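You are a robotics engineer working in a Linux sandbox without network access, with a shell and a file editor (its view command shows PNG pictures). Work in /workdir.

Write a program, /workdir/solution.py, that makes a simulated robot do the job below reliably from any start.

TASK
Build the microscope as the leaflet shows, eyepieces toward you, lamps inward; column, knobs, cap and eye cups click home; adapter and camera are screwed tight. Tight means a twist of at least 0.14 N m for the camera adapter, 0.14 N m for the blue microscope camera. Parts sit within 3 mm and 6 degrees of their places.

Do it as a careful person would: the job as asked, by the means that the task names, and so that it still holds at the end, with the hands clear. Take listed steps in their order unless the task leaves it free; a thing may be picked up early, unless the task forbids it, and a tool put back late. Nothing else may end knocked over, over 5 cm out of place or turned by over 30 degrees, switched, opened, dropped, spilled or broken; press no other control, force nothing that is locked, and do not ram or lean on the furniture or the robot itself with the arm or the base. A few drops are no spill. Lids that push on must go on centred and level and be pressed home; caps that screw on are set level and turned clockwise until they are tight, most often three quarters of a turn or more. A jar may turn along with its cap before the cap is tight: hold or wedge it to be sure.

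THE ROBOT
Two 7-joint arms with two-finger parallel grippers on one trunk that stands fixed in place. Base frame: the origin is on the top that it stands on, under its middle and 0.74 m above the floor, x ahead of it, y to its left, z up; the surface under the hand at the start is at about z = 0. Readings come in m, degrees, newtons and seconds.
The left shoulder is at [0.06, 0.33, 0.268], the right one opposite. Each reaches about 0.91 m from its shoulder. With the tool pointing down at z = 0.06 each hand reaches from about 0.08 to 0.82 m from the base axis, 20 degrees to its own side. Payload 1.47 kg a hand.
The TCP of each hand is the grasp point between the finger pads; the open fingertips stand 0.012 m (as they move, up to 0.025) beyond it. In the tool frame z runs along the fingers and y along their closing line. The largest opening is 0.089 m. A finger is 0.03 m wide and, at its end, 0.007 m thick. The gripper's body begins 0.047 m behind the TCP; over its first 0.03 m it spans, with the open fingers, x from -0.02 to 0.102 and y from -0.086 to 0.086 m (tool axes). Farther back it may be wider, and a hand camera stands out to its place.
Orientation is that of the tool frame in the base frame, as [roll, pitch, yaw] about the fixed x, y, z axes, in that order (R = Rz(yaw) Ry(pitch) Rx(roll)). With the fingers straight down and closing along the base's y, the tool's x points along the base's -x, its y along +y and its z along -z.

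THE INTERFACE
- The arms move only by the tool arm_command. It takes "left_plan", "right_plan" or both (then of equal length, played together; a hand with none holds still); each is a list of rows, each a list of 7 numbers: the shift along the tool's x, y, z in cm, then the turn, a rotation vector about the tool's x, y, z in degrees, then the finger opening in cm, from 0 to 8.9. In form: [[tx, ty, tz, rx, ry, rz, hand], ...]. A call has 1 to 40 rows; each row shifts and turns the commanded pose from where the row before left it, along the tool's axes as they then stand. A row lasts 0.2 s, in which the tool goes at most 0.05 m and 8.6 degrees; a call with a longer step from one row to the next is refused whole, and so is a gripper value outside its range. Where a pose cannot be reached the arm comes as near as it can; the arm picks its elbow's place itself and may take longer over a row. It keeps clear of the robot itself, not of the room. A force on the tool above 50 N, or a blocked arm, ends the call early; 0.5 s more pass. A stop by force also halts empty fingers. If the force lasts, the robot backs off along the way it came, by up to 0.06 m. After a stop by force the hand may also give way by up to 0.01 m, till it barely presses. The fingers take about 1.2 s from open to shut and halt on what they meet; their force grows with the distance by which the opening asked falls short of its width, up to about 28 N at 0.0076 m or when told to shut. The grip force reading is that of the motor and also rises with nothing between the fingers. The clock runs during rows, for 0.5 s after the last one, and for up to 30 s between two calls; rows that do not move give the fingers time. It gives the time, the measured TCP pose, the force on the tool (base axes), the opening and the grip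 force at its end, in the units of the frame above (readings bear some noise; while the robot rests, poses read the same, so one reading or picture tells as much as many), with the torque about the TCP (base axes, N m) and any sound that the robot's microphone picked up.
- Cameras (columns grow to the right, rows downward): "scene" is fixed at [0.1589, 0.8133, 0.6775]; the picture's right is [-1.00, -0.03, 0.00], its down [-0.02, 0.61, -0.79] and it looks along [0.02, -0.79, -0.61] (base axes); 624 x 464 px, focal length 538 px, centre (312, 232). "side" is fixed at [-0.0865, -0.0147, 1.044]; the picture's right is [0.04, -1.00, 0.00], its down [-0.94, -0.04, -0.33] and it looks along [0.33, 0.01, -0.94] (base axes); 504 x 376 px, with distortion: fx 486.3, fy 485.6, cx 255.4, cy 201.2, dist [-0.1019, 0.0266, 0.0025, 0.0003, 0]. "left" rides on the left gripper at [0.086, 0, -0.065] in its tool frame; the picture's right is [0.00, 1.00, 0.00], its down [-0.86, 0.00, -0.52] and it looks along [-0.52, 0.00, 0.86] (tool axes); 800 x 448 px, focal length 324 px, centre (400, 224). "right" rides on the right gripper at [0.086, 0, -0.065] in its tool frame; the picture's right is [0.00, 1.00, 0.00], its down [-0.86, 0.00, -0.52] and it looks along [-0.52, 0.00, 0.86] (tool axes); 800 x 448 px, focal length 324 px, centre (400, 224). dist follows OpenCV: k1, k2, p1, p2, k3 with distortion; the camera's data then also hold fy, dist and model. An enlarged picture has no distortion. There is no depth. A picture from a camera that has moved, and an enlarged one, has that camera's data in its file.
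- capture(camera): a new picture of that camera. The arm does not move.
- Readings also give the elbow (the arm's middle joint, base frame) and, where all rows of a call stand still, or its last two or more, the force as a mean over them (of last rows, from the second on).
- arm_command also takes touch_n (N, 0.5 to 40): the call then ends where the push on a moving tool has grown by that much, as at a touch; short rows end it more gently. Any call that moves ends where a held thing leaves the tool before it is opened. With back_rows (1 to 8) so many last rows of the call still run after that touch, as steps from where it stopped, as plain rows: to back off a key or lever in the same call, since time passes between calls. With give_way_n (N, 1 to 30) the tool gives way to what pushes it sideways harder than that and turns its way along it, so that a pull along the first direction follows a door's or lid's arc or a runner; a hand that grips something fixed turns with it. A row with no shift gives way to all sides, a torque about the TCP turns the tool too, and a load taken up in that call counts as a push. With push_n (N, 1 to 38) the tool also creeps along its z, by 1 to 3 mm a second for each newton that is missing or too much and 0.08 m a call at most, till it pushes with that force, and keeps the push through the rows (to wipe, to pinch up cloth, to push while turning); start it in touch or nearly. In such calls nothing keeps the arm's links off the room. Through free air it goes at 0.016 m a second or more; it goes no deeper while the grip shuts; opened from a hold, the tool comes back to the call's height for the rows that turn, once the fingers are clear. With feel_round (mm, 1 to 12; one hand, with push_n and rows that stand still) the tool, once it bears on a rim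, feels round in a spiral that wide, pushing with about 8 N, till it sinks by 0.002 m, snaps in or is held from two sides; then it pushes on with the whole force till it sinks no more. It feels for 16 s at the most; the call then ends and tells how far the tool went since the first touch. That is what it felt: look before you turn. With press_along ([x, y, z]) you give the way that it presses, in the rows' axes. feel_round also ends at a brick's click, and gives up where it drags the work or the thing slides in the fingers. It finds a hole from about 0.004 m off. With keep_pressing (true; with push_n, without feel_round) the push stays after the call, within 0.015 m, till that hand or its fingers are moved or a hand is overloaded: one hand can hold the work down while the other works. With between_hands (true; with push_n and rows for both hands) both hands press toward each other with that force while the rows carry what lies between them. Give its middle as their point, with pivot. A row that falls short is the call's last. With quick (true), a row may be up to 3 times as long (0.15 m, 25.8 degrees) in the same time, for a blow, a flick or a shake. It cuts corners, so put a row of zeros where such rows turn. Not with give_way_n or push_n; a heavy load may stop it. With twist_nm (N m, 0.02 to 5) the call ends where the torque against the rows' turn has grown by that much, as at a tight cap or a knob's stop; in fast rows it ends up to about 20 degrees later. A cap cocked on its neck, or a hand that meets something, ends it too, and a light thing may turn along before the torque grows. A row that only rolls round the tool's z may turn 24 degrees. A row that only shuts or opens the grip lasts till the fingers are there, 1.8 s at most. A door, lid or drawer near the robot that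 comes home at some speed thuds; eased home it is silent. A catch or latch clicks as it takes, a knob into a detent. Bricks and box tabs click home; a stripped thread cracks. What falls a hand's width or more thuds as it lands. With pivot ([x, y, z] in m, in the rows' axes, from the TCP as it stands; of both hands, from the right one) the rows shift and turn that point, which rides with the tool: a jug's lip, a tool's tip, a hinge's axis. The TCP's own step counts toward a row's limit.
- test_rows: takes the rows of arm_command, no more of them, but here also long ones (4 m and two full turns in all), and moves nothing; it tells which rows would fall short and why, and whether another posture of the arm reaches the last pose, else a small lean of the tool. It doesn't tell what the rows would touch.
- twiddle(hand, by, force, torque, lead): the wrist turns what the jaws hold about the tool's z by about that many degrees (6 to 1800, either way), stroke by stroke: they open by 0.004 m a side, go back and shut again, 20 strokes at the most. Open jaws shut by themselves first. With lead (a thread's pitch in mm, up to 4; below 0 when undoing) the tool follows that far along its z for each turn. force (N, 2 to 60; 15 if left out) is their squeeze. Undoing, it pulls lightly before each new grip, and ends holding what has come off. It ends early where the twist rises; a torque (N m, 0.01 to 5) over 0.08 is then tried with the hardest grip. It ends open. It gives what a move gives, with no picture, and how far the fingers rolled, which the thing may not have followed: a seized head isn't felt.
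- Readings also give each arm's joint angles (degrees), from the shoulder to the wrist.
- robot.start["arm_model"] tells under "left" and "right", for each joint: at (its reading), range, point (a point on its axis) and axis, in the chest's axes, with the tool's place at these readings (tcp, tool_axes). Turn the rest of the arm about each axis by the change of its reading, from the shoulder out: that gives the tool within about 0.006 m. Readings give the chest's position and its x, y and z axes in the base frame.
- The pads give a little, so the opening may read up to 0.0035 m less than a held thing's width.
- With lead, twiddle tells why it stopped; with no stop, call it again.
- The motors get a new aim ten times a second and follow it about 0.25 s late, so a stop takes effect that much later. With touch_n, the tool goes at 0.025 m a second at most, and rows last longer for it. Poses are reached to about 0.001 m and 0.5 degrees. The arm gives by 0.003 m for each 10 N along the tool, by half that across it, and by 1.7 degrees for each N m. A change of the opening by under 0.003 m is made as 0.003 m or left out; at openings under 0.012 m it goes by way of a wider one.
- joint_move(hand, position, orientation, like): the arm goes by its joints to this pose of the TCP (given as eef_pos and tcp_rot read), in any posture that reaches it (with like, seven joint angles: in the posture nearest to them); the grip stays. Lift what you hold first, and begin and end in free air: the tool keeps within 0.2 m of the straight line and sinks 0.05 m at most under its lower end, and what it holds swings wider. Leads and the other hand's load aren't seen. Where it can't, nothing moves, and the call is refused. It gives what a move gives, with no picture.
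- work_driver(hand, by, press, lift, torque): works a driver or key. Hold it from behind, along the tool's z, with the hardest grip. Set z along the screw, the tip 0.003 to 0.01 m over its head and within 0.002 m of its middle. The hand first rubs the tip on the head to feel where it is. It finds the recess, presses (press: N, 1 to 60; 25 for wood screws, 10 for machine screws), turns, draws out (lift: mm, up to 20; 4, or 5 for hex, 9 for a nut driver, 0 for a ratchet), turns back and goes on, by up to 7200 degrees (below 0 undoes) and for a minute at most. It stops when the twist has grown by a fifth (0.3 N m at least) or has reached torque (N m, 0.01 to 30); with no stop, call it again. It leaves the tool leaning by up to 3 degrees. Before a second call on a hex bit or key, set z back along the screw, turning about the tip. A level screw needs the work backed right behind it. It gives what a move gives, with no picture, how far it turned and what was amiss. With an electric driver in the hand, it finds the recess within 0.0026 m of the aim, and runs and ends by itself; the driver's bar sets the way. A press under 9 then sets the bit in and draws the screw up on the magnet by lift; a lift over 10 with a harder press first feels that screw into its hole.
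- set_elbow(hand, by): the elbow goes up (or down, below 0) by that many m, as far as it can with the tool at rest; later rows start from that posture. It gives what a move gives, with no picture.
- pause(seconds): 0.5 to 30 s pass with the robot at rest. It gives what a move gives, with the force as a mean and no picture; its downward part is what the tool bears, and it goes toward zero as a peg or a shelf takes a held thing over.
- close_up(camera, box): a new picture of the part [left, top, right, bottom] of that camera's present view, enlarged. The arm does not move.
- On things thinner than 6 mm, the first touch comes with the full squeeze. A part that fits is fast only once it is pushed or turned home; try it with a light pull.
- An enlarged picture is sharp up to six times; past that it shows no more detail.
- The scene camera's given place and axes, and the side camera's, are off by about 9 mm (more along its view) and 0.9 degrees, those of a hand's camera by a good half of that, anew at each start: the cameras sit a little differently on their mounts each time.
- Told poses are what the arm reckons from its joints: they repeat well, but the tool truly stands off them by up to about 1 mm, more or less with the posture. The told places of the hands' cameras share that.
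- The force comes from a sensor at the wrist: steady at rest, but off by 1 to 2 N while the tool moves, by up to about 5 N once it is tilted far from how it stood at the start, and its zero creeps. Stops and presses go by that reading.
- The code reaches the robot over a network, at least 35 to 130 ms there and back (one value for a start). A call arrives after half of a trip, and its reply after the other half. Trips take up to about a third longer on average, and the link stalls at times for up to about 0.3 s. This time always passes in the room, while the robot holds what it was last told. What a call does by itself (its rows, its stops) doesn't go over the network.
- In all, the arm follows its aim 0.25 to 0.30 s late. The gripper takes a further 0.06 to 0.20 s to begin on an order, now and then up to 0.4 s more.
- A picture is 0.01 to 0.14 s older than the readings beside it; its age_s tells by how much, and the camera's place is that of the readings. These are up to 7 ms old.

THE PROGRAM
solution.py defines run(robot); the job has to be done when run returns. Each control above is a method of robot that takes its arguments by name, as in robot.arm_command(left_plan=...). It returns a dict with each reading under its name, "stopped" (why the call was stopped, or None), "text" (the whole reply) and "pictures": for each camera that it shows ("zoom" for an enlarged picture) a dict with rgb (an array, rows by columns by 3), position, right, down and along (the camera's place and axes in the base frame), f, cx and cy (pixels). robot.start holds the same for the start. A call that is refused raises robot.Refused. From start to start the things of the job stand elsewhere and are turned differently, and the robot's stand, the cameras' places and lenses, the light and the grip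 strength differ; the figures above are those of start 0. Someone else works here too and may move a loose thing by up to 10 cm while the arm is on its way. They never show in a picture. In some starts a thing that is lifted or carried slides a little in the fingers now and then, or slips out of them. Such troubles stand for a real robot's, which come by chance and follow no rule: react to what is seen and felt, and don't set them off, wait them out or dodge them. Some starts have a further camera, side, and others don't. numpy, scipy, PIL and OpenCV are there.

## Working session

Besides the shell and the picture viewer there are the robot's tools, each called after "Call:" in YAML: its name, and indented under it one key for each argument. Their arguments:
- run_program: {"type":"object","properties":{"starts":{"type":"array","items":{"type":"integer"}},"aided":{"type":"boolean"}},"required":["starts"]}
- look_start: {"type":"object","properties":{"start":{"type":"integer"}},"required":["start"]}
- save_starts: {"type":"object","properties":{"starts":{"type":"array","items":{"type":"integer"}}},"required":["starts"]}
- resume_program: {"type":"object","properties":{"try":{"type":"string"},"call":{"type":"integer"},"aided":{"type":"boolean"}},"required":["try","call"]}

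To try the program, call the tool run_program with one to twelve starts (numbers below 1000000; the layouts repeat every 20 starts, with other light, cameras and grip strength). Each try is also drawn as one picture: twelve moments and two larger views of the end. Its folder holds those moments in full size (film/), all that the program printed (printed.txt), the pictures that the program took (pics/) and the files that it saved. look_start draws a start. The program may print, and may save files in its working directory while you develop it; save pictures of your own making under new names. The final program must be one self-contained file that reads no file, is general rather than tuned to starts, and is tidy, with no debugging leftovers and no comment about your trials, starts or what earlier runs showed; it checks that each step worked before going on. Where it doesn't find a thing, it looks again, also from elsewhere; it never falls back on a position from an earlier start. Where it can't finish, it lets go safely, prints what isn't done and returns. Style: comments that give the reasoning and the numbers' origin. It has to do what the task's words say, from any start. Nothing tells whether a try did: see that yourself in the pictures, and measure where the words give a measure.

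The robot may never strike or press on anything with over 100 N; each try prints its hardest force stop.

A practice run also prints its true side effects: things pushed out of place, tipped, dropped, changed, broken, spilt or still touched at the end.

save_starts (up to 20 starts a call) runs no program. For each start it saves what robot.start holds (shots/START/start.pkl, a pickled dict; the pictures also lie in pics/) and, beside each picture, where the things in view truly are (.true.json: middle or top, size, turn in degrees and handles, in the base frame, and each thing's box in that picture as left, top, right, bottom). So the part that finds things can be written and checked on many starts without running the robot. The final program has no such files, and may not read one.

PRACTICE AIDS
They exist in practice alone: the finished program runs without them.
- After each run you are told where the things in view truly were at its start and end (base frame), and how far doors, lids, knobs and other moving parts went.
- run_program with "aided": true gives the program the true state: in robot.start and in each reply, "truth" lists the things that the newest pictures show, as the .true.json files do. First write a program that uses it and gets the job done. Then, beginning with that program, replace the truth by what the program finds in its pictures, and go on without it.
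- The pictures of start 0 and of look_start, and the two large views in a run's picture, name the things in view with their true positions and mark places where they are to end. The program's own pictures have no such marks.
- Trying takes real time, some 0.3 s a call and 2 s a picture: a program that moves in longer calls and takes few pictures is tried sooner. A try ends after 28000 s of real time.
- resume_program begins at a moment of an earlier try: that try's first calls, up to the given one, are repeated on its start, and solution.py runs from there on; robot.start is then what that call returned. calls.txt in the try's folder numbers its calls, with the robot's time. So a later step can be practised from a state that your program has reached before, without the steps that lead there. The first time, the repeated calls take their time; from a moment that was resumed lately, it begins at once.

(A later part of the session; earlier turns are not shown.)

```bash
cd /workdir; cat src/p5*.py src/p6*.py
```

```text
# ----------------------------------------------------------------------------------------
# Pictures. A thing is measured by laying its model's edges on those in the picture.
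# ----------------------------------------------------------------------------------------


class View:
    """What a hand's camera has before it, with the tool at some pose."""

    def __init__(self, hand, tool):
        self.hand, self.width, self.tool = hand, hand.width, tool
        self.in_front = [(fingers(self.width), tool)]
        if hand.part:
            self.in_front.append((hand.part.kind.model, tool @ hand.hold))
        self.focal, self.centre, self.size = hand.focal, hand.half, 2 * hand.half

    @property
    def camera(self):
        return self.tool @ self.hand.mount

    def pixels(self, points):
        """Where points given in the camera's frame appear."""
        return points[..., :2] / np.maximum(points[..., 2:], 1) * self.focal + self.centre

    def outline(self, model, pose, others=(), spacing=1.5):
        """The edge points of the model that should show, with their directions. The pose
        is in the camera's frame; others are (model, pose) pairs that may hide them."""
        points, ways = model.outline(inv(pose)[:3, 3], spacing)
        pixels = self.pixels(apply(pose, points))
        seen = ((pixels > 4) & (pixels < self.size - 5)).all(-1)
        in_front = [body for body in self.in_front if model.solids and body[0] is not model]
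        for other, place in [*others, *in_front]:
            back = inv(place) @ self.camera
            seen[seen] = ~other.hides(back[:3, 3], apply(back @ pose, points[seen]), -0.7)
        return points[seen], ways[seen]


class Shot(View):
    """A picture from a hand's camera, and how the hand stood when it was taken."""

    def __init__(self, picture, hand):
        super().__init__(hand, tool_behind(picture))
        self.focal = picture["f"]
        self.centre = np.array([picture["cx"], picture["cy"]]) - 0.5
        # In logarithms an edge is as strong in shadow as in light; the 20 quiets the grain in black.
        self.image = cv2.GaussianBlur(np.log(picture["rgb"].astype(np.float32) + 20), (0, 0), 0.8)
        self.size = np.array(self.image.shape[1::-1])

    def tones(self):
        """For each tone, the pixels that have it. The table, which fills much of any wide
        picture, tells what white is in this light; the trays are blue and have no tone."""
        light = self.image.mean(2)
        low, high = np.percentile(light, (75, 95))
        red, green, blue = cv2.split(self.image - self.image[(light >= low) & (light <= high)].mean(0))
        neutral = np.abs(blue - red) < 0.3
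        return {DARK: neutral & (green < -0.7), PALE: neutral & (green > -0.8), SHINY: neutral,
                BLUE: blue - green > 0.36, GOLD: red - blue > 0.3}

    def clear(self):
        """The pixels that neither the fingers nor what they hold cover."""
        mask = np.ones(self.size[::-1], np.uint8)
        for model, pose in self.in_front:
            for shape in model.solids:
                pixels = self.pixels(apply(inv(self.camera) @ pose @ shape.at, shape.skin(8)))
                cv2.fillConvexPoly(mask, cv2.convexHull(np.round(pixels).astype(np.int32)), 0)
        return mask

    def normals(self, pose, points, ways):
        along = self.pixels(apply(pose, points + 0.1 * ways)) - self.pixels(apply(pose, points))
        return along[:, ::-1] * (-1, 1) / (norm(along)[:, None] + 1e-12)

    def edges_near(self, pixels, normals, reach):
        """Looks across each expected edge, up to reach pixels each way. Gives how far off the
        likeliest edge lies, and its strength, which is zero where there is none."""
        reach = max(2, int(reach))
        offsets = np.arange(-reach - 2, reach + 3)
        profile = 0
        for slide in (-3, -1.5, 0, 1.5, 3):   # a mean along the edge, against the grain
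            spots = (pixels + slide * normals[:, ::-1] * (1, -1))[:, None] + offsets[:, None] * normals[:, None]
            profile += cv2.remap(self.image, spots.astype(np.float32), None, cv2.INTER_LINEAR,
                                 borderMode=cv2.BORDER_REPLICATE) / 5
        slope = norm(profile[:, 2:] - profile[:, :-2])
        before, here, after, offsets = slope[:, :-2], slope[:, 1:-1], slope[:, 2:], offsets[2:-2]
        peaks = (here >= before) & (here >= after) & (here > 0.07)   # grain stays under 0.07
        merit = peaks * np.minimum(here, 0.5) * np.exp(-(offsets / reach) ** 2)
        best = np.arange(len(pixels)), merit.argmax(1)
        fine = 0.5 * (before - after)[best] / np.minimum((before - 2 * here + after)[best], -1e-6)
        return offsets[best[1]] + np.clip(fine, -0.5, 0.5), peaks[best] * np.minimum(here[best] / 0.4, 1)


def fit(views, spread, reaches):
    """Finds the numbers that lay models' edges on those of pictures.

    Each view is (shot, model, place, others); place(numbers) is the model's pose in the
    camera's frame. The numbers are expected within spread of zero, and the edges within each
    of the reaches (mm) in turn. Gives the numbers and the share of the edges that were met."""
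    spread = np.array(spread, float)
    numbers, met = np.zeros(len(spread)), []
    for reach in reaches:
        matches, met = [], []
        for shot, model, place, others in views:
            pose = place(numbers)
            points, ways = shot.outline(model, pose, others)
            if len(points) > 5:
                seen = apply(pose, points)
                scale = shot.focal / np.median(seen[:, 2])   # pixels to a mm
                pixels, normals = shot.pixels(seen), shot.normals(pose, points, ways)
                offsets, strength = shot.edges_near(pixels, normals, reach * scale)
                matches.append((shot, place, points, pixels + offsets[:, None] * normals, normals / scale, strength))
                met.append((strength > 0) & (np.abs(offsets) < max(0.4 * scale, 1)))
        if not matches:
            return numbers, 0.0

        def misses(trial):
            return np.concatenate([((shot.pixels(apply(place(trial), points)) - found) * normals).sum(1)
                                   for shot, place, points, found, normals, _ in matches])

        # Points on one edge err alike, so a view counts as some 20 readings, each good to 0.15 mm.
        trust = np.concatenate([match[-1] * min(1, 20 / (match[-1].sum() + 1)) for match in matches]) / 0.15 ** 2
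        miss = misses(numbers)
        rates = np.array([misses(numbers + 0.01 * unit) - miss for unit in np.eye(len(spread))]).T / 0.01
        step = np.zeros(len(spread))
        for _ in range(12):
            weighted = rates.T * trust / (1 + ((miss + rates @ step) / (reach / 4)) ** 2)
            step = -np.linalg.solve(weighted @ rates + np.diag(spread ** -2), weighted @ miss + numbers / spread ** 2)
        numbers = numbers + step
    return numbers, np.concatenate(met).mean()


def refine(model, pose, shots, frame, spread, others=(), reaches=(3, 2, 1, 0.5, 0.5)):
    """A thing's pose by these shots, and the share of its edges that were met. The spread is
    six numbers: how far it may be shifted along the frame's axes, and turned about them."""
    def moved(numbers):
        return frame @ twist(numbers) @ inv(frame) @ pose

    views = [(shot, model, lambda numbers, back=inv(shot.camera): back @ moved(numbers), others) for shot in shots]
    numbers, met = fit(views, spread, reaches)
    return moved(numbers), met


def finger_edges(opening):
    """Each finger's outline as the camera sees it: its back, its tip, and its pad's end and far side."""
    tip, pad = fingertip(opening), opening / 2
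    strokes = [((15.55, pad + 7.05, tip - 3), (15.55, pad + 7.05, tip - 16)),
               ((14.95, pad + 2, tip - 0.6), (14.95, pad + 6, tip - 0.6)),
               ((-12, pad, tip), (12, pad, tip)),
               ((-15.25, pad, tip - 5), (-15.25, pad, tip - 32))]
    return Model(*[Stroke(*np.multiply(ends, (1, side, 1))) for ends in strokes for side in (1, -1)])


def finger_views(shots, mount):
    return [(shot, finger_edges(shot.width), lambda numbers: inv(mount @ twist(numbers[:6])), ()) for shot in shots]


def rough_mount(shots):
    """Where the camera truly sits in the tool frame, by the fingers in these shots. It may be
    a centimetre off its told place, so the fit starts from many guesses."""
    guesses = [MOUNT @ shift(*offset) for offset in itertools.product((-5, 0, 5), (-5, 0, 5), (-8, 0, 8))]
    fits = [(guess, *fit(finger_views(shots, guess), (5, 5, 8, 0.2, 0.2, 0.2), (5, 3, 2, 1, 1))) for guess in guesses]
    guess, numbers, _ = max(fits, key=lambda found: found[2])
    return guess @ twist(numbers)


def fine_mount(finger_shots, base_shots, base):
    """The same more closely: the fingers tell the camera's place, and the base, seen from all
    round, tells which way it looks. Gives the share of the edges that were met as well."""
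    mount = rough_mount(finger_shots)
    base_views = [(shot, BASE.model, lambda numbers, tool=shot.tool:
                   inv(tool @ mount @ twist(numbers[:6])) @ base @ twist(numbers[6:]), ()) for shot in base_shots]
    numbers, met = fit(finger_views(finger_shots, mount) + base_views,
                       (2, 2, 2, 1, 1, 1, 5, 5, 2, 0.2, 0.2, 2), (4, 3, 2, 1, 0.5, 0.5))
    return mount @ twist(numbers[:6]), met


class Overview:
    """Several wide shots laid over each other as level slices through the room. An edge stands
    out only in the slice at its true height, which tells tall things from flat ones and from print."""
    CELL, BORDER = 1.5, 115   # the border, in cells, is as wide as the largest thing reaches

    def __init__(self, shots):
        self.shots, self.slices = shots, {}
        eyes = np.array([shot.camera[:2, 3] for shot in shots])
        self.low = eyes.min(0) - 200   # what lies farther from under the camera is seen too slanted
        self.size = tuple(int(side / self.CELL) for side in np.ptp(eyes, axis=0) + 400)
        self.clear = [shot.clear() for shot in shots]

    def slice(self, z, tone=None):
        """How much of a tone there is at height z, or else the edges there. Each is a vector at
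        twice its angle, so that either side may be the darker one, and of length 1 if it's clear."""
        if (z, tone) not in self.slices:
            total, count = 0, 0.3
            grid = shift(*self.low, z) @ np.diag([self.CELL, self.CELL, 1, 1])
            for shot, clear in zip(self.shots, self.clear):
                lens = np.c_[shot.focal * np.eye(3, 2), np.r_[shot.centre, 1]]
                warp = lens @ (inv(shot.camera) @ grid)[:3, [0, 1, 3]]
                image, seen = (cv2.warpPerspective(layer.astype(np.float32), warp, self.size,
                                                   flags=cv2.INTER_LINEAR | cv2.WARP_INVERSE_MAP)
                               for layer in (shot.image if tone is None else shot.tones[tone], clear))
                seen = cv2.erode(seen, np.ones((5, 5)))
                if tone is None:
                    dx, dy = (cv2.Sobel(image, -1, *order, scale=1 / 8) for order in ((1, 0), (0, 1)))
                    image = np.array([(dy * dy - dx * dx).sum(2), -2 * (dx * dy).sum(2)])
                    image /= (dx * dx + dy * dy).sum(2) + 0.05 ** 2
                total, count = total + image * seen, count + seen
            self.slices[z, tone] = np.pad((total / count).reshape(-1, *self.size[::-1]), [(0, 0)] + [(self.BORDER,) * 2] * 2)
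        return self.slices[z, tone]

    def guesses(self, model, rest, repeat):
        """Yields poses for a thing that rests like this on the level, the likeliest first,
        each with the share of its top that has the right tone."""
        above = apply(inv(rest), (0, 0, 1e4))
        edges, ways = model.outline(above, 2.0)
        edges, ways = apply(rest, edges), ways @ rest[:3, :3].T
        edges = [(point, way) for point, way in zip(edges, ways) if abs(way[2]) < 0.9]
        edges, faces = edges[::len(edges) // 120 + 1], []
        for shape in model.solids:
            points = apply(shape.at, shape.skin(3))
            points = points[~model.hides(above, points + 1.5 * above / norm(above), -1)]
            if shape.tone is not None:   # small shapes get more than their share: they tell the way round
                faces += [(point, shape.tone) for point in apply(rest, points[::int(len(points) ** 0.5) + 1])]
        reach = max(norm(point[:2]) for point, _ in edges)
        count = int(np.ceil(repeat / min(np.degrees(5 / reach), 15))) or 1   # its rim moves 5 mm at most
        best, turns, toned = np.zeros((3, *self.size[::-1]), np.float32)
        for yaw in np.arange(count) * repeat / count:
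            spin, (shape, colour) = turn(z=yaw), np.zeros((2, *best.shape), np.float32)

            def add(total, point, tone, weights):
                x, y = np.round(apply(spin, point)[:2] / self.CELL).astype(int) + self.BORDER
                # Slices lie 8 mm apart: then shots from 130 mm apart agree within a cell.
                for layer, weight in zip(self.slice(8 * round(point[2] / 8), tone), weights):
                    cv2.scaleAdd(layer[y:y + self.size[1], x:x + self.size[0]], weight, total, total)

            for point, way in edges:
                angle = 2 * (np.arctan2(way[1], way[0]) + np.radians(yaw))
                add(shape, point, None, np.array([np.cos(angle), np.sin(angle)]) / len(edges))
            for point, tone in faces:
                add(colour, point, tone, [1 / len(faces)])
            better = shape * colour > best
            best[better], turns[better], toned[better] = (shape * colour)[better], yaw, colour[better]
        peaks = np.argwhere((best == cv2.dilate(best, np.ones((9, 9)))) & (best > 0.05))
        for row, column in peaks[np.argsort(-best[tuple(peaks.T)])]:
            place = self.low + self.CELL * np.array([column, row])
            yield shift(*place) @ turn(z=turns[row, column]) @ rest, toned[row, column]

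    def find(self, kind, rests, others, count=1):
        """The poses of up to so many things of this kind that rest in one of these ways, apart
        from the others. True matches score 0.5 or more, and chance ones stay under 0.4."""
        skin, matches, found = kind.model.skin(5), [], []
        for rest in rests:
            guesses = self.guesses(kind.model, rest, kind.repeat if lean(rest) < 1 else 360)
            free = (guess for guess in guesses if clearance(apply(guess[0], skin), others) > -4)
            for pose, toned in itertools.islice(free, 6 + 2 * count):
                middle = shift(*apply(pose, kind.model.middle))
                hiding = others + [(kind.holder, pose)] if kind.holder and lean(rest) < 1 else others
                pose, met = refine(kind.model, pose, self.shots, middle, (3, 3, 1.5, 0.01, 0.01, 5), hiding, (4, 2, 1.5))
                pose[2, 3] = rest[2, 3]   # its height is known better than it's seen from so far
                matches.append((met, toned, pose))
        self.last = matches
        for met, toned, pose in sorted(matches, key=lambda match: -match[0] * match[1]):
            apart = clearance(apply(pose, skin), [(kind.model, other) for other in found]) > -2
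            if apart and met * min(toned / 0.6, 1) > 0.42:
                found.append(pose)
        return found[:count]
```

```bash
cd /workdir; cat src/p7*.py
```

```text
# ----------------------------------------------------------------------------------------
# The bench: what stands where, as far as it has been seen, and moves that keep clear of it.
# ----------------------------------------------------------------------------------------

TABLE = (Model(Box(1400, 2000, (-50, 0))), np.eye(4))
POST = (Model(Box((-120, 80), 110, (0, 120)), Round(25, (0, 700), at=MAST)), np.eye(4))
ARM_FOOT = Model(Round(75, (0, 330)))
UNSEEN = (Model(Box((150, 440), 1400, (0, 190))), np.eye(4))   # no part stands higher than the column
LEAFLET = Model(Box((0, 100), 1400, (0, 300), at=turn(y=30)))  # it leans back, 200 mm behind the stage

# High and to the side, where an idle hand leaves the whole bench to the other one.
PARKED = {"left": shift(300, 620, 350) @ facing_down(50), "right": shift(430, -360, 400) @ facing_down(0)}
# Shots straight down from over these spots cover what both hands can reach, each place twice.
SWEEP = np.array([(340, 400), (270, 310), (340, 220), (270, 120), (330, 0), (270, -90), (340, -180), (270, -270)])


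def spots_round(pose):
    return np.clip(pose[:2, 3] + np.array([(40, -70), (-40, 0), (40, 70)]), (230, -300), (400, 450))


SURE = 0.4   # a thing is there if this share of its edges is met; chance meets about a quarter


class Thing:
    def __init__(self, kind):
        self.kind = kind
        self.pose = None      # None while it's lost or in a hand
        self.last = None      # where it was lost
        self.source = None    # where it was taken from
        self.seat = None      # the seat that it has been left in, well or badly
        self.parent = None    # what it has been built on
        self.turned = 0       # how it is to be turned in its seat
        self.misses = 0       # how often it has missed that since it was taken

    def lose(self, last):
        self.pose, self.seat, self.last = None, None, last


class Bench:
    def __init__(self, robot):
        self.link = Link(robot)
        self.hands = [Hand(self.link, name) for name in PARKED]
        self.things = [Thing(kind) for kind in KIT]
        self.base = self.things[0]
        self.fixtures = [UNSEEN, POST] + [(ARM_FOOT, shift(*hand.chain.shoulder[:2])) for hand in self.hands]
        for hand in self.hands:
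            other = self.other(hand)
            hand.chain.neighbour = other.chain.bones(other.chain.posture([PARKED[other.name]])[1][0])

    def other(self, hand):
        return self.hands[hand is self.hands[0]]

    def bodies(self, but=None):
        return self.fixtures + [(thing.kind.model, thing.pose) for thing in self.things
                                if thing.pose is not None and thing is not but]

    def place(self, thing, pose):
        """Notes where a thing is now. What is built on it has gone along."""
        for child in self.things:
            if child.parent is thing:
                self.place(child, pose @ inv(thing.pose) @ child.pose)
        thing.pose = pose

    # --- Moving about ---

    def bulk(self, hand):
        """Points all over the hand and what it holds, in the tool frame."""
        load = [apply(hand.hold, hand.part.kind.model.skin(10))] if hand.part else []
        return np.vstack([fingers(hand.width).skin(12), palm(hand.width).skin(20), *load])

    def routes(self, hand, goal, joints, margin):
        """Yields free ways to a pose, the shortest first: (how far to rise, swings, how far to sink).
        A swing goes by the joints, so it's followed here in steps of 4 degrees."""
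        chain, other, bulk, start = hand.chain, self.other(hand), self.bulk(hand), hand.pose
        bodies = self.bodies() + [TABLE, (palm(other.width), other.pose), (fingers(other.width), other.pose)]
        bones = other.chain.bones(other.joints)
        apart = min(140 + margin, *[norm(chain.bones(end)[:, None] - bones).min() - 10 for end in (hand.joints, joints)])
        beyond = max(3, chain.overreach(hand.joints) + 1)

        def free(first, last):
            ends = [chain.forward(angles)[0][:3, 3] for angles in (first, last)]
            for share in np.linspace(0, 1, int(np.abs(last - first).max() / 4) + 3):
                angles = first + share * (last - first)
                pose = chain.forward(angles)[0]
                # The robot refuses a swing that strays 200 mm from the straight line or sinks 50 mm.
                if (norm(pose[:3, 3] - ends[0] - share * (ends[1] - ends[0])) > 160
                        or pose[2, 3] < min(ends[0][2], ends[1][2]) - 35
                        or norm(chain.bones(angles)[:, None] - bones).min() < apart or chain.overreach(angles) > beyond
                        or clearance(apply(pose, bulk), bodies, margin) < margin):
                    return False
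            return True

        def stops_over(pose, seed):
            stops = {rise: chain.solve(shift(z=rise) @ pose, seed) for rise in range(0, 360, 40)}
            return {rise: angles for rise, angles in stops.items() if angles is not None and free(angles, angles)}

        def effort(route):
            rise, bow, sink = route
            return rise + sink + 40 * (rise > 0) + 40 * (sink > 0) + (80 + sum(bow) if bow else 0)

        firsts, lasts = stops_over(start, hand.joints), stops_over(goal, joints)
        bows = (None, (0, 0), (0, 80), (100, 40), (0, 160))   # a stop halfway, so far ahead and up
        for rise, bow, sink in sorted(itertools.product(firsts, bows, lasts), key=effort):
            swings = [(shift(z=sink) @ goal, lasts[sink])]
            if bow:
                halfway = (firsts[rise] + lasts[sink]) / 2
                pose = chain.forward(halfway)[0]
                pose[:3, 3] = (start[:3, 3] + goal[:3, 3]) / 2 + (bow[0], 0, 0)
                pose[2, 3] = max(start[2, 3] + rise, goal[2, 3] + sink) + bow[1]
                swings.insert(0, (pose, chain.solve(pose, halfway)))
            stops = [firsts[rise]] + [angles for _, angles in swings]
            if stops[1] is not None and all(map(free, stops, stops[1:])):
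                yield rise, swings, sink

    def travel(self, hand, goal, *onward):
        """Takes the hand to a pose, in a posture from which it can go on through the onward ones."""
        hand.withdraw()
        posture = hand.chain.posture([goal, *onward])
        if posture is None:
            raise Failure(f"the {hand.name} hand can't reach there")
        # The robot may refuse a route that looks free here. Then a longer one is tried, or a narrower.
        for margin, passed in ((22, 0), (22, 2), (22, 5), (8, 0), (8, 3)):
            for rise, swings, sink in itertools.islice(self.routes(hand, goal, posture[1][0], margin), passed, passed + 1):
                if rise:
                    hand.reach(shift(z=rise) @ hand.pose)
                if all(hand.swing(*swing) for swing in swings):
                    if sink:
                        hand.reach(goal)
                    return
        raise Failure(f"no free way for the {hand.name} hand")

    def park(self, hand):
        if norm(hand.pose[:3, 3] - PARKED[hand.name][:3, 3]) > 10:
            self.travel(hand, PARKED[hand.name])

    # --- Finding things ---

    def sweep(self, spots):
        """Wide shots straight down over these spots, from as low as the hand can pass there."""
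        shots = []
        for x, y in spots:
            holding = [hand for hand in self.hands if hand.part]
            hand = holding[0] if holding else self.hands[int(y < 60)]
            self.park(self.other(hand))
            for height, yaw in itertools.product((380, 440, 500), (90, 45, 0, -45)):
                pose = shift(x, y, height) @ facing_down(yaw * hand.chain.side - 90) @ inv(MOUNT)
                posture = hand.chain.posture([pose])
                if posture and posture[0] < 5 and clearance(apply(pose, self.bulk(hand)), self.bodies(), 30) >= 30:
                    self.travel(hand, pose)
                    shots.append(hand.look())
                    break
        return shots

    def calibrate(self, hand):
        """Measures where the hand's camera sits, from three sides of the stage."""
        self.park(self.other(hand))
        of_base, of_fingers = [], []
        for turned, opening in ((-110, 20), (0, 50), (110, WIDE_OPEN)):
            hand.grip(opening)
            self.travel(hand, shift(*apply(self.base.pose, (30, 0, 225))) @ facing_down(turned - 50 * hand.chain.side))
            of_base.append(hand.look(apply(self.base.pose, BASE.model.skin(20) * 0.7)))
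            of_fingers.append(hand.look(apply(hand.pose, finger_edges(opening).outline(np.zeros(3), 5)[0] * 1.2)))
        hand.mount, met = fine_mount(of_fingers, of_base, self.base.pose)
        if met < 0.6:
            raise Failure(f"the {hand.name} hand's camera couldn't be checked against its fingers")

    def survey(self):
        """Finds the base, checks both cameras on it, and then finds the whole kit."""
        for offset in (0, 40):
            shots = self.sweep(SWEEP + offset)
            for hand in self.hands:
                hand.mount = rough_mount([shot for shot in shots if shot.hand is hand])
            found = Overview(shots).find(BASE, [shift(z=BASE.stand)], [])
            if found:
                break
        else:
            raise Failure("the microscope's base isn't to be seen")
        self.base.pose = found[0]
        self.fixtures.append((LEAFLET, shift(self.base.pose[0, 3] + 200)))
        for hand in self.hands[::-1]:
            self.calibrate(hand)
        self.fixtures = [body for body in self.fixtures if body is not UNSEEN]
        self.measure(self.base, shots, self.base.pose, (3, 3, 1, 0.01, 0.01, 2))
        self.spot(self.things, shots)
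        lost = [thing for thing in self.things if thing.pose is None]
        if lost:
            self.search(lost, [SWEEP + 40, SWEEP - 40])
        self.fixtures += [(thing.kind.holder, thing.pose) for thing in self.things if thing.kind.holder]

    def spot(self, things, shots):
        """Looks in these shots for those of the things that are lost."""
        view = Overview(shots)
        for kind, alike in itertools.groupby([thing for thing in things if thing.pose is None], lambda thing: thing.kind):
            alike = list(alike)
            others = [body for body in self.bodies() if body[0] is not kind.holder]
            for thing, pose in zip(alike, view.find(kind, [shift(z=kind.stand)], others, len(alike))):
                thing.pose = pose

    def search(self, things, rounds):
        """Looks from one set of spots after the other, till all of these lost things are found."""
        for spots in rounds:
            shots = self.sweep(spots)
            if shots:
                self.spot(things, shots)
            lost = [thing.kind.name for thing in things if thing.pose is None]
            if not lost:
                return
        raise Failure(f"not to be seen: {', '.join(lost)}")

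    def find_again(self, thing):
        """Searches for a thing that isn't where it was: nearby first, and then everywhere."""
        self.search([thing], [spots_round(thing.last), SWEEP, SWEEP + 40])

    def in_view(self, thing, view):
        """The points on a thing's edges, 1.5 mm apart, that show in a view."""
        return apply(thing.pose, view.outline(thing.kind.model, inv(view.camera) @ thing.pose, self.bodies(thing))[0])

    def measure(self, thing, shots, frame, spread):
        """Measures a thing anew, near where it was. Gives False if it should show there and doesn't."""
        if sum(len(self.in_view(thing, shot)) for shot in shots) < 25:
            return True
        # One fit draws it in from some 3 mm or 5 degrees off. Clips and head turn freely in their seats.
        guesses = [np.eye(4), *[shift(*offset) for offset in ((5, 0), (-5, 0), (0, 5), (0, -5))]]
        if thing.kind in (CLIP, HEAD):
            guesses += [thing.pose @ turn(z=angle) @ inv(thing.pose) for angle in (10, -10, 20, -20, 30, -30)]
        best, to_beat = None, SURE
        for guess in guesses:
            pose, met = refine(thing.kind.model, guess @ thing.pose, shots, guess @ frame, spread, self.bodies(thing))
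            if met > to_beat:
                best, to_beat = pose, met + 0.05
            if to_beat > 0.9:
                break
        if best is not None:
            self.place(thing, best)
        return best is not None

    def viewpoint(self, hand, thing, pose, spot):
        """This pose, or one beside it if the fingers or their load hide the thing's edges round this spot."""
        options, bulk = [], self.bulk(hand)
        for offset in ((0, 0, 0), (0, 60, 0), (0, -60, 0), (-50, 0, 0)):
            tool = shift(*(pose[:3, :3] @ offset)[:2]) @ pose
            posture = hand.chain.posture([tool, pose])
            if not any(offset) or posture and posture[0] < 8 and clearance(apply(tool, bulk), self.bodies()) > 15:
                options.append((np.sum(norm(self.in_view(thing, View(hand, tool)) - spot) < 60), tool))
        most = max(count for count, _ in options)
        return next(tool for count, tool in options if count >= 0.6 * most)
```

```bash
cd /workdir; cat src/p8*.py
```

```text
# ----------------------------------------------------------------------------------------
# The job.
# ----------------------------------------------------------------------------------------

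RESTS, CLICKS, SCREWS, WAITS = range(4)   # how a part is made fast; a knob waits for its fellow


class Seat:
    """Where a part belongs: `at` in the frame of what it's `on`. It goes in by `depth`."""

    def __init__(self, name, kind, on, at, depth, finish=RESTS):
        self.name, self.kind, self.on, self.at, self.depth, self.finish = name, kind, on, at, depth, finish


SIDES = (("left", 1), ("right", -1))
# The loaded stand bears little more pull toward the robot before its column unclicks, so
# what goes into the tubes is aimed a little toward the column.
BACKWARD = 0.5
STEPS = [
    Seat("stage plate", PLATE, "base", shift(), 4),
    *[Seat(f"{side} clip", CLIP, "base", shift(38, 34 * y, 1) @ turn(z=35 * y), 9) for side, y in SIDES[::-1]],
    Seat("column", COLUMN, "base", shift(113), 26, CLICKS),
    Seat("spacer", SPACER, "column", shift(z=26), 152),
    Seat("focus arm", ARM, "column", shift(z=68), 110),
    *[Seat(f"{side} knob", KNOB, "focus arm", shift(-30, 27.5 * y, 22) @ turn(z=90 * y), 9.5, WAITS) for side, y in SIDES],
    Seat("column cap", CAP, "column", shift(z=170), 8, CLICKS),
    *[Seat(f"{side} lamp", LAMP, "base", shift(-6, 68 * y) @ turn(z=90 * y), 18) for side, y in SIDES],
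    Seat("objective", OBJECTIVE, "focus arm", shift(-113, 0, 2), 40),
    Seat("head", HEAD, "objective", shift(z=30), 22),
    Seat("camera adapter", ADAPTER, "head", PORT, 6, SCREWS),
    Seat("camera", CAMERA, "camera adapter", shift(z=26), 6, SCREWS),
    *[Seat(f"{side} eyepiece", EYEPIECE, "head", TUBES[side] @ shift(BACKWARD, 0, -21), 21) for side, _ in SIDES],
    *[Seat(f"{side} eye cup", CUP, f"{side} eyepiece", shift(BACKWARD, 0, 42), 7, CLICKS) for side, _ in SIDES],
]
SEATS = {seat.name: seat for seat in STEPS}

# Spots on the head's sides: pushed on a flank it swings with the focus arm, on a tube's cheek it turns.
FLANKS = {side: (0, 27.8 * y, 48) for side, y in SIDES}
CHEEKS = {side: apply(TUBES[side], (0, 15.4 * y, -7)) for side, y in SIDES}

SPARE = 14     # the fingers open this much wider than what they take
TIGHT = 0.2    # N m: the task's 0.14, and three times the noise of the torque reading
TRIES = 7
UP = np.array([0.0, 0.0, 1.0])


class Job(Bench):
    def __init__(self, robot):
        super().__init__(robot)
        self.built = {"base": self.base}
        self.busy = self.hands[0]   # the hand that isn't parked
        self.barred = []            # hands and grasps that led nowhere in this step
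        self.doubts = []            # what couldn't be made sure of
        self.unheard = 0            # clicks that were given up on

    def home(self, seat):
        """The pose of a seat, as its parent was last seen."""
        return self.built[seat.on].pose @ seat.at

    # --- Choosing a grasp ---

    def choose(self, parts, seat, grasps):
        """Which of these parts to take, with which hand and grasp, and how to turn it in its seat:
        the choice with most room at both ends, the easiest postures and the least change of hands."""
        kind, options, known = seat.kind, [], {}
        bulk = {width: (np.vstack([fingers(width + SPARE).skin(5), fingers(width).skin(5)]), palm(width + SPARE).skin(10))
                for width in {grasp.width for grasp in grasps}}

        def once(work, label, tool, *more):
            key = label, *np.round(tool[:3].ravel(), 1)
            if key not in known:
                known[key] = work(tool, *more)
            return known[key]

        def crowding(tool, part, pose, width):
            tips, back = bulk[width]
            room = min(clearance(apply(shift(*(pose[:3, 2] * rise)) @ tool, np.vstack([tips, back])), self.bodies(part))
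                       for rise in (0, 40))
            room = min(room, clearance(apply(tool, back), [(kind.model, pose)]), apply(tool, back)[:, 2].min() - TRAY)
            return max(0, (10 - room) / 3) ** 2 + 50 * (room < 0)

        def posture(tool, hand, approach):
            return hand.chain.posture([shift(*approach) @ tool, tool])

        for part, grasp, angle in itertools.product(parts, grasps, kind.turns()):
            pose = self.home(seat) @ turn(z=angle) @ shift(*kind.way)   # it may drop the last millimetre
            start, end = part.pose @ grasp.tool, pose @ grasp.tool
            cost = (once(crowding, "start", start, part, part.pose, grasp.width)
                    + once(crowding, "end", end, part, pose, grasp.width)
                    + (grasp.lean / 15) ** 2 + 0.3 * (wrap(heading(start) - heading(end)) / 180) ** 2)
            options.append((cost, part, grasp, angle, start, end))

        best = (np.inf,)
        outward = self.home(seat)[:3, :3] @ (kind.way * (seat.depth + 20) + 70 * UP)
        hands = self.hands[1:] if seat.finish == SCREWS else self.hands   # the left one has to wedge
        for cost, part, grasp, angle, start, end in sorted(options, key=lambda option: option[0]):
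            for hand in hands if cost < best[0] else ():
                first = once(posture, hand.name + " start", start, hand, 100 * part.pose[:3, 2])
                last = first and once(posture, hand.name + " end", end, hand, outward)
                if last:
                    across = max(0, -hand.chain.side * start[1, 3]) / 120   # the other arm may be in the way
                    total = (cost + first[0] + last[0] + across ** 2 + 0.5 * (hand is not self.busy)
                             + 10 * self.barred.count((hand, grasp)))
                    if seat.finish == SCREWS:   # the first stroke should be a long one
                        total += 8 * (1 - hand.chain.stroke(last[1][-1]) / 350) ** 2
                    if total < best[0]:
                        best = total, part, hand, grasp, angle
        if best[0] >= 50:
            raise Failure("there's no room to take it or to set it in")
        return best[1:]

    # --- Taking a part ---

    def sees(self, part, shots):
        """Measures a part that the hand is coming to. Unless it stands flat it may lean a little."""
        tilt = 0.7 if part.kind.holder or part.seat else 0.05
        return self.measure(part, shots, shift(*part.pose[:3, 3]), (3, 3, 0.7, tilt, tilt, 4))

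    def come_over(self, hand, part, grasp, opening):
        """Brings the hand over a part and looks at it. Gives the shot, if the part is still there."""
        self.park(self.other(hand))
        self.busy = hand
        hand.withdraw()
        hand.grip(opening)
        self.travel(hand, part.pose @ shift(z=70) @ grasp.tool, part.pose @ grasp.tool)
        hand.way_out = [hand.pose]
        shot = hand.look(apply(part.pose, part.kind.model.skin(10)))
        return shot if self.sees(part, [shot]) else None

    def take(self, seat):
        """Takes a part for this seat. It's looked at from above and again between the fingers,
        since someone may have moved it meanwhile."""
        parts = [thing for thing in self.things if thing.kind is seat.kind and thing.parent is None]
        for part in parts:
            if part.pose is None:
                self.find_again(part)
        parts = [part for part in parts if part.seat is seat] or parts   # one that sits wrong is in the way
        part, hand, grasp, angle = self.choose(parts, seat, seat.kind.grasps)
        self.barred.append((hand, grasp))

        far = self.come_over(hand, part, grasp, grasp.width + SPARE)
        if far:
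            stopped = hand.move(part.pose @ shift(z=55) @ grasp.tool, part.pose @ grasp.tool, stride=5, touch_n=6)
            near = hand.look(apply(part.pose, part.kind.model.skin(10)))
        if not (far and self.sees(part, [near]) and self.sees(part, [far, near])):
            self.barred.pop()
            part.lose(part.pose)
            raise Failure("it isn't where it was seen")
        if stopped:
            raise Failure("the hand met something on its way down")
        if norm((inv(hand.pose) @ part.pose @ grasp.tool)[:3, 3]) > 1.2:
            hand.reach(part.pose @ grasp.tool, stride=2)

        hand.grip(part.kind.squeezed)
        if not -5 < hand.width - grasp.width < 3:
            width = hand.width
            hand.grip(grasp.width + SPARE)
            part.lose(part.pose)
            raise Failure(f"the fingers closed to {width:.0f} mm instead of {grasp.width:.0f}")
        # The pads centre it and square it, but leave it as it is along their faces.
        hand.hold = twist(untwist(inv(hand.pose) @ part.pose @ grasp.tool) * (1, 0, 1, 0, 1, 0)) @ inv(grasp.tool)
        if part.seat:
            way, length = part.pose[:3, :3] @ part.kind.way, seat.depth
        else:
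            way, length, part.source = UP, part.kind.sunk, part.pose
        hand.part, part.pose, part.seat, part.turned, part.misses = part, None, None, angle, 0
        if hand.nudge(way, [4] * (int(length / 4) + 2), touch_n=25):
            self.let_go(hand)
            raise Failure("it doesn't come away")
        hand.way_out = []

    def check_hold(self, hand, shot):
        """Measures how the part lies between the pads, where it can only slide and swing."""
        model, pose = hand.part.kind.model, shot.tool @ hand.hold
        best, met = refine(model, pose, [shot], shot.tool, (0.4, 0.3, 0.4, 0.2, 0.5, 0.2), reaches=(2, 1, 0.5, 0.5))
        for swung, slid in itertools.product((0, 10, -10), (0, 4, 8, 12)):
            if met > 0.85:
                break
            guess = shift(z=-slid) @ shot.tool @ turn(y=swung) @ hand.hold
            found, found_met = refine(model, guess, [shot], shot.tool, (2, 0.3, 3, 0.3, 6, 0.3))
            if found_met > met + 0.1:
                best, met = found, found_met
        hand.hold = inv(shot.tool) @ best

    def let_go(self, hand):
        """Opens the fingers and backs away from what they held."""
        part = hand.part
        part.pose = hand.pose @ hand.hold
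        hand.part = None
        hand.grip(hand.width + SPARE - 2 + (3 if part.kind.squeezed else 0))
        hand.way_out = [shift(*(part.pose[:3, 2] * max(70, part.seat.depth if part.seat else 0))) @ hand.pose]
        hand.withdraw()

    # --- Setting it in ---

    def sees_parent(self, seat, shots):
        """Measures what the seat is on. The base lies flat, but the stand bends under its load."""
        parent = self.built[seat.on]
        mouth = self.home(seat) @ shift(*(seat.kind.way * seat.depth))
        spread = (3, 3, 0.7, 0.1, 0.1, 1) if parent is self.base else (2, 2, 1, 0.7, 0.7, 0.7)
        return self.measure(parent, shots, shift(*mouth[:3, 3]), spread)

    def put(self, hand, seat):
        """Carries the part to its seat, sets it in, makes it fast and lets go of it."""
        part, kind = hand.part, seat.kind

        def tool(out, up=0):
            return self.home(seat) @ turn(z=part.turned) @ shift(*(kind.way * out + up * UP)) @ inv(hand.hold)

        def about_mouth():
            return apply(self.home(seat), kind.way * seat.depth + 40 * np.array([*np.eye(3), *-np.eye(3)]))

        if seat.finish == SCREWS:
            self.wedge(self.other(hand), CHEEKS["left"])
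        else:
            self.park(self.other(hand))
        # The steep view from far tells where the seat is, and the slanted one from near how high.
        above = tool(seat.depth + 20, 70)
        self.travel(hand, self.viewpoint(hand, self.built[seat.on], above, about_mouth().mean(0)), above, tool(0))
        shots = [hand.look(about_mouth())]
        if not self.sees_parent(seat, shots):
            self.find_stand()
            raise Failure(f"the {seat.on} isn't where it was")
        hand.reach(tool(seat.depth + 20, 65))
        hand.way_out = [hand.pose]
        hand.reach(tool(seat.depth + 20, 40), tool(seat.depth + 18), stride=5, touch_n=6)
        shots.append(hand.look([*about_mouth(), *apply(hand.pose @ hand.hold, kind.model.skin(10))]))
        self.sees_parent(seat, shots)
        self.check_hold(hand, shots[-1])
        hand.reach(tool(seat.depth + 11), stride=3, touch_n=5)
        hand.way_out.insert(0, hand.pose)
        if kind.squeezed:   # rubber settles between the pads, so it's measured once more
            self.check_hold(hand, hand.look(apply(hand.pose @ hand.hold, kind.model.skin(10))))
        way = self.home(seat)[:3, :3] @ kind.way
        hand.creep(tool(seat.depth + 2), way)

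        if seat.finish == SCREWS:
            self.screw(hand, way)
        else:
            self.slide_in(hand, self.home(seat), way, seat.depth, kind.slack)
        if seat.finish == CLICKS and not kind.squeezed:   # a soft part would slide up between the pads
            self.push(hand, -way, kind.clicks_at, 1)

        part.seat = seat
        self.let_go(hand)
        # A part that is the same again after a turn is noted as if it stood like its seat.
        turned = heading(inv(self.home(seat)) @ part.pose)
        part.pose = part.pose @ turn(z=(wrap(turned, kind.repeat) if kind.repeat else 0) - turned)
        if seat.finish == SCREWS:   # the fingers took it anew at each stroke
            part.pose[:3, 3] = self.home(seat)[:3, 3]
        part.parent, self.built[seat.name] = self.built[seat.on], part
        self.other(hand).withdraw()

    def slide_in(self, hand, home, way, depth, slack):
        """Lowers the part till it bears. Where that is on the mouth's rim, it's tried a little to
        each side, and then the robot feels round, which rocks the stand more. The arm follows a
        quarter of a second late, so it creeps wherever a touch is to be expected."""
        def short():
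            return ((hand.pose @ hand.hold)[:3, 3] - home[:3, 3]) @ way

        def lower(touch):
            out, rows = short(), []
            while out > -6:
                rows.append(4 if 9 < out < depth - 4 else 1)
                out -= rows[-1]
            hand.nudge(-way, rows, touch_n=touch)

        gentle, start = hand.part.kind.gentle, hand.pose
        lower(gentle)
        for angle in (0, 180, 60, 240, 120, 300):
            if short() < max(slack, depth - 4):
                break
            aside = turn(*(way * angle))[:3, :3] @ np.cross(way, home[:3, 1])
            hand.nudge(way, [2] * 2)
            hand.creep(shift(*(1.3 * aside - 0.5 * way)) @ start, way, 2)
            lower(gentle)
        for touch in (gentle + 1, gentle + 3):
            if short() > max(slack, depth - 4):
                hand.rest(push_n=gentle, feel_round=4, press_along=(hand.pose[:3, :3].T @ -way).tolist())
            if short() > slack:
                lower(touch)
        if short() > slack:
            raise Failure(f"it sticks {short():.0f} mm short of home")

    def put_back(self, hand):
        """Sets the part down where it was taken."""
        part = hand.part
        tool = part.source @ inv(hand.hold)
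        self.travel(hand, shift(z=part.kind.sunk + 40) @ tool, tool)
        hand.way_out = [hand.pose]
        hand.reach(shift(z=part.kind.sunk + 4) @ tool, stride=4, touch_n=6)
        self.slide_in(hand, part.source, UP, part.kind.sunk, 3)
        self.let_go(hand)

    # --- Making it fast ---

    def unclicked(self):
        """How many of the joints that click have not been heard to, or have been heard to come undone."""
        finishes = [SEATS[name].finish for name in self.built if name in SEATS]
        due = finishes.count(CLICKS) + 2 * (finishes.count(WAITS) == 2)
        return due - self.link.sounds.count("snap") + self.link.sounds.count("pop") - self.unheard

    def push(self, hand, way, forces, coming=0):
        """Presses harder and harder till all is heard to be clicked, with so many clicks coming
        besides. After each stop the hand eases off by itself."""
        for force in forces:
            if self.unclicked() + coming <= 0:
                return
            hand.nudge(way, [1] * int(4 + 0.7 * force), touch_n=force)   # arm and stand give 0.6 mm a newton

    def press(self, seat):
        """Presses a part that sits in its seat home, with the fingertips."""
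        part, hand, grasp, _ = self.choose([self.built[seat.name]], seat, seat.kind.presses)
        self.come_over(hand, part, grasp, grasp.width)
        hand.reach(part.pose @ shift(z=10) @ grasp.tool, stride=5, touch_n=6)
        hand.move(part.pose @ shift(z=-4) @ grasp.tool, stride=1, touch_n=3)
        self.push(hand, -part.pose[:3, 2], [force + 4 for force in seat.kind.clicks_at])
        hand.withdraw()

    def press_knobs(self):
        """Presses both knobs home at once. Pressed from one side, the base would slide away, so
        each hand's shut fingers lean on one knob's face and the two pushes are kept alike."""
        knobs = [self.built[f"{hand.name} knob"] for hand in self.hands]
        ways = [-knob.pose[:3, 0] for knob in knobs]

        def tool(knob, out, up=0):
            return (knob.pose @ shift(17.5 + out, 0, up) @ facing_down() @ turn(y=-30)
                    @ shift(PAD, 0, -fingertip(0)))

        def advance(*steps):
            self.link.call("arm_command", **{
                f"{hand.name}_plan": hand.rows([np.r_[hand.pose[:3, :3].T @ way * length, 0, 0, 0] for length in lengths])
                for hand, way, lengths in zip(self.hands, ways, steps)})

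        for hand, knob in sorted(zip(self.hands, knobs), key=lambda pair: pair[0] is not self.busy):
            hand.grip(0)
            self.travel(hand, tool(knob, 50, 40), tool(knob, 0))
            hand.way_out = [tool(knob, 35)]
        for hand, knob, way in zip(self.hands, knobs, ways):
            hand.reach(tool(knob, 8))
            hand.nudge(way, [1] * 14, touch_n=2)
        for _ in range(30):
            pushes = np.array([-hand.force @ way for hand, way in zip(self.hands, ways)])
            if self.unclicked() <= 0 or pushes.max() > 32:
                break
            advance(*[(step, 0, 0) for step in 0.8 + np.clip(0.15 * (pushes[::-1] - pushes), -0.8, 0.8)])
        advance(*[[-2] * 10] * 2)
        for hand in self.hands:
            hand.withdraw()

    def secure(self, seat):
        """Presses what may not be clicked till all is: this step's part, then the column, then the knobs."""
        top = SEATS["column cap" if "column cap" in self.built else "column"]
        suspects = [seat] if seat.finish in (CLICKS, WAITS) else []
        suspects += [top, SEATS["right knob"]]
        for suspect in suspects:
            if self.unclicked() > 0 and suspect.name in self.built:
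                self.press_knobs() if suspect.finish == WAITS else self.press(suspect)
        if self.unclicked() > 0:
            self.doubts.append(f"a click is missing since the {seat.name}")
        self.unheard += self.unclicked()

    def astray(self):
        """How far the head is turned anticlockwise, and how far it stands to the left of the stage.
        It sits loose in the objective, and the focus arm has a degree of play on the column."""
        error = inv(self.base.pose) @ self.built["head"].pose
        return heading(error), error[1, 3]

    def wedge(self, hand, spot):
        """Stands shut fingers against a spot on the head's side, where that belongs. This pushes the
        head straight, or keeps it from turning along with a screw. The hand lies nearly level,
        under the circle that the other one's camera sweeps."""
        head, side = self.built["head"], hand.chain.side

        def tool(back):
            turned, aside = self.astray()
            straight = head.pose @ shift(0, -aside) @ turn(z=-turned)
            pose = straight @ shift(*spot) @ facing_down(75 * side) @ turn(y=-78) @ shift(PAD, 0, -fingertip(0))
            if back > 0:
                back += max(0, side * apply(inv(straight) @ head.pose, spot)[1] - abs(spot[1]))
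            return pose @ shift(z=clearance(apply(pose, fingers(0).skin(2)), [(HEAD.model, straight)]) - back)

        hand.withdraw()
        hand.grip(0)
        self.travel(hand, tool(50), tool(0))
        hand.way_out = [hand.pose]
        self.sees_head(hand)
        hand.reach(tool(10), stride=5, touch_n=3)
        hand.move(tool(-0.6), stride=1, touch_n=5)   # arm and stand give about that much

    def sees_head(self, hand):
        head = self.built["head"]
        self.measure(head, [hand.look(apply(head.pose, HEAD.model.skin(10)))], head.pose, (1.5, 1.5, 1.5, 0.5, 0.5, 3))

    def screw(self, hand, way):
        """Sets the part on its thread and turns it, stroke by stroke, till it's tight. The least
        offset from the thread's axis would rock the stand, so the part finds the thread by itself,
        between loosened fingers, and the wrist gives way while it turns."""
        def roll(step, count, **options):
            return hand.send([(0, 0, 0, 0, 0, step)] * int(count), **options)

        def take_hold():
            hand.grip(0)
            if hand.width < width - 5:
                hand.slipped = True
                raise Failure("it's gone from its thread")

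        width = hand.width
        hand.grip(width + 4)
        hand.nudge(-way, [1] * 4)
        idle, height = hand.reading("moment") @ way, hand.pose[2, 3]
        take_hold()
        turned, caught = 0, False
        for _ in range(12):
            if hand.chain.stroke(hand.joints) < 70:
                if not caught and not hand.nudge(way, [0.5] * 12, touch_n=2):
                    raise Failure("it doesn't catch its thread")
                caught = True
                back, pose = 90 * int((hand.chain.stroke(-hand.joints) - 10) / 90), hand.pose
                hand.grip(1.3 * width + 8)   # clear of a square's corners
                roll(-22.5, back / 22.5)
                hand.reach(shift(z=height - turned / 360 - pose[2, 3]) @ pose @ turn(z=-back))   # 1 mm a turn
                take_hold()
            ahead = hand.chain.stroke(hand.joints)
            # Running down takes about 0.04 N m; then the twist rises by 0.015 N m a degree.
            stopped = roll(4, (ahead - 40) / 4, push_n=1.5, give_way_n=1.5, twist_nm=0.08)
            turned += ahead - hand.chain.stroke(hand.joints)
            for _ in range(12 if stopped else 0):
                roll(1, 2)
                if hand.reading("moment") @ way - idle > TIGHT:
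                    if turned > 250:
                        return
                    roll(-6, turned / 6 + 5)
                    raise Failure("it jams at the start of its thread")
        self.doubts.append(f"the {hand.part.kind.name} doesn't get tight")

    # --- Checking, and trying again ---

    def misfit(self, seat, shots):
        """What these shots show to be wrong with a part in its seat. The limits are the task's
        3 mm and 6 degrees, less what a measurement may be off."""
        part = self.built[seat.name]
        pose = part.pose
        self.sees_parent(seat, shots)
        part.pose = pose
        if not self.measure(part, shots, pose, (1, 1, 1, 0.7, 0.7, 3)):
            return "isn't to be seen in its place"
        error = inv(self.home(seat)) @ part.pose
        off = norm(apply(error, seat.kind.model.middle) - seat.kind.model.middle)
        if seat.kind in (CLIP, LAMP) and abs(heading(error)) > 3.5:
            return f"is turned by {heading(error):.0f} degrees"
        if off > 2.6 and seat.finish != SCREWS or off > 4 or lean(error) > 4:
            return f"sits {off:.1f} mm and {lean(error):.0f} degrees off"
        return None

    def confirm(self, hand, seat):
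        """Looks at the part now that the fingers are off it, and from the side too if it seems wrong."""
        part, shots = self.built[seat.name], []
        around = apply(part.pose, part.kind.model.middle + (part.kind.model.radius + 12) * np.array([*np.eye(3), *-np.eye(3)]))
        start = hand.pose
        for aside in (0, 50, -50):
            pose = start @ shift(0, aside, -abs(aside) / 2)
            if aside:
                if not hand.chain.posture([start, pose]) or clearance(apply(pose, self.bulk(hand)), self.bodies()) < 15:
                    continue
                hand.reach(pose)
            shots.append(hand.look(around))
            wrong = self.misfit(seat, shots)
            if not wrong or aside:
                return wrong
        return wrong

    def straighten_head(self):
        """Screwing, and pushing into the tubes, may have turned the head or swung it aside."""
        for _ in range(4):
            self.sees_head(self.busy)
            turned, aside = self.astray()
            if abs(aside) > 1.5:
                hand = self.hands[int(aside < 0)]
                spot = FLANKS[hand.name]
            elif abs(turned) > 2:
                hand = self.hands[int(turned > 0)]
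                spot = CHEEKS[hand.name]
            else:
                return
            self.park(self.other(hand))
            self.busy = hand
            self.wedge(hand, spot)
            hand.withdraw()

    def find_stand(self):
        """Finds the base again, and with it all that is built on it."""
        self.fixtures.append(UNSEEN)
        try:
            shots = self.sweep(spots_round(self.base.pose))
        finally:
            self.fixtures.pop()
        if not self.measure(self.base, shots, self.base.pose, (3, 3, 0.5, 0.01, 0.01, 2)):
            for pose in Overview(shots).find(BASE, [shift(z=BASE.stand)], []):
                self.place(self.base, pose)

    def recover(self):
        """Brings both hands into free air. A part that has missed its seat twice is put back,
        to be taken in another way."""
        for hand in (self.busy, self.other(self.busy)):
            part = hand.part
            if part and (hand.slipped or hand.width < 3):
                part.lose(hand.pose)
                hand.part, hand.slipped = None, False
            try:
                hand.withdraw()
                if hand.part:
                    part.misses += 1
                    if part.misses >= 2:
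                        self.put_back(hand)
            except Failure as failure:
                print(f"While backing out: {failure}.")

    def do(self, seat):
        """One step of the leaflet, tried again where it goes wrong."""
        self.barred.clear()
        retaken = 0
        for _ in range(TRIES):
            try:
                if seat.name not in self.built:
                    if not self.busy.part:
                        self.take(seat)
                    self.put(self.busy, seat)
                    wrong = self.confirm(self.busy, seat)
                    if wrong and seat.finish == RESTS and retaken < 2:
                        retaken += 1
                        self.built.pop(seat.name).parent = None
                        raise Failure(f"it {wrong}")
                    if wrong:
                        self.doubts.append(f"the {seat.name} {wrong}")
                self.secure(seat)
                if "head" in self.built:
                    self.straighten_head()
                return
            except Failure as failure:
                print(f"The {seat.name}: {failure}.")
                self.recover()
        raise Failure(f"the {seat.name} couldn't be fitted in {TRIES} tries")

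    def clear_hands(self):
        """Puts down what is still held, and takes both hands away."""
        for hand in (self.busy, self.other(self.busy)):
            try:
                if hand.part:
                    self.put_back(hand)
                self.park(hand)
            except Failure as failure:
                print(f"The {hand.name} hand stays where it is: {failure}.")


def run(robot):
    job = Job(robot)
    try:
        job.survey()
        for seat in STEPS:
            job.do(seat)
    except Failure as failure:
        print(f"Stopping: {failure}.")
    job.clear_hands()
    undone = [seat.name for seat in STEPS if seat.name not in job.built]
    print(f"Not done: {', '.join(undone)}." if undone else "All parts are fitted.")
    for doubt in job.doubts:
        print(f"Not sure: {doubt}.")
```

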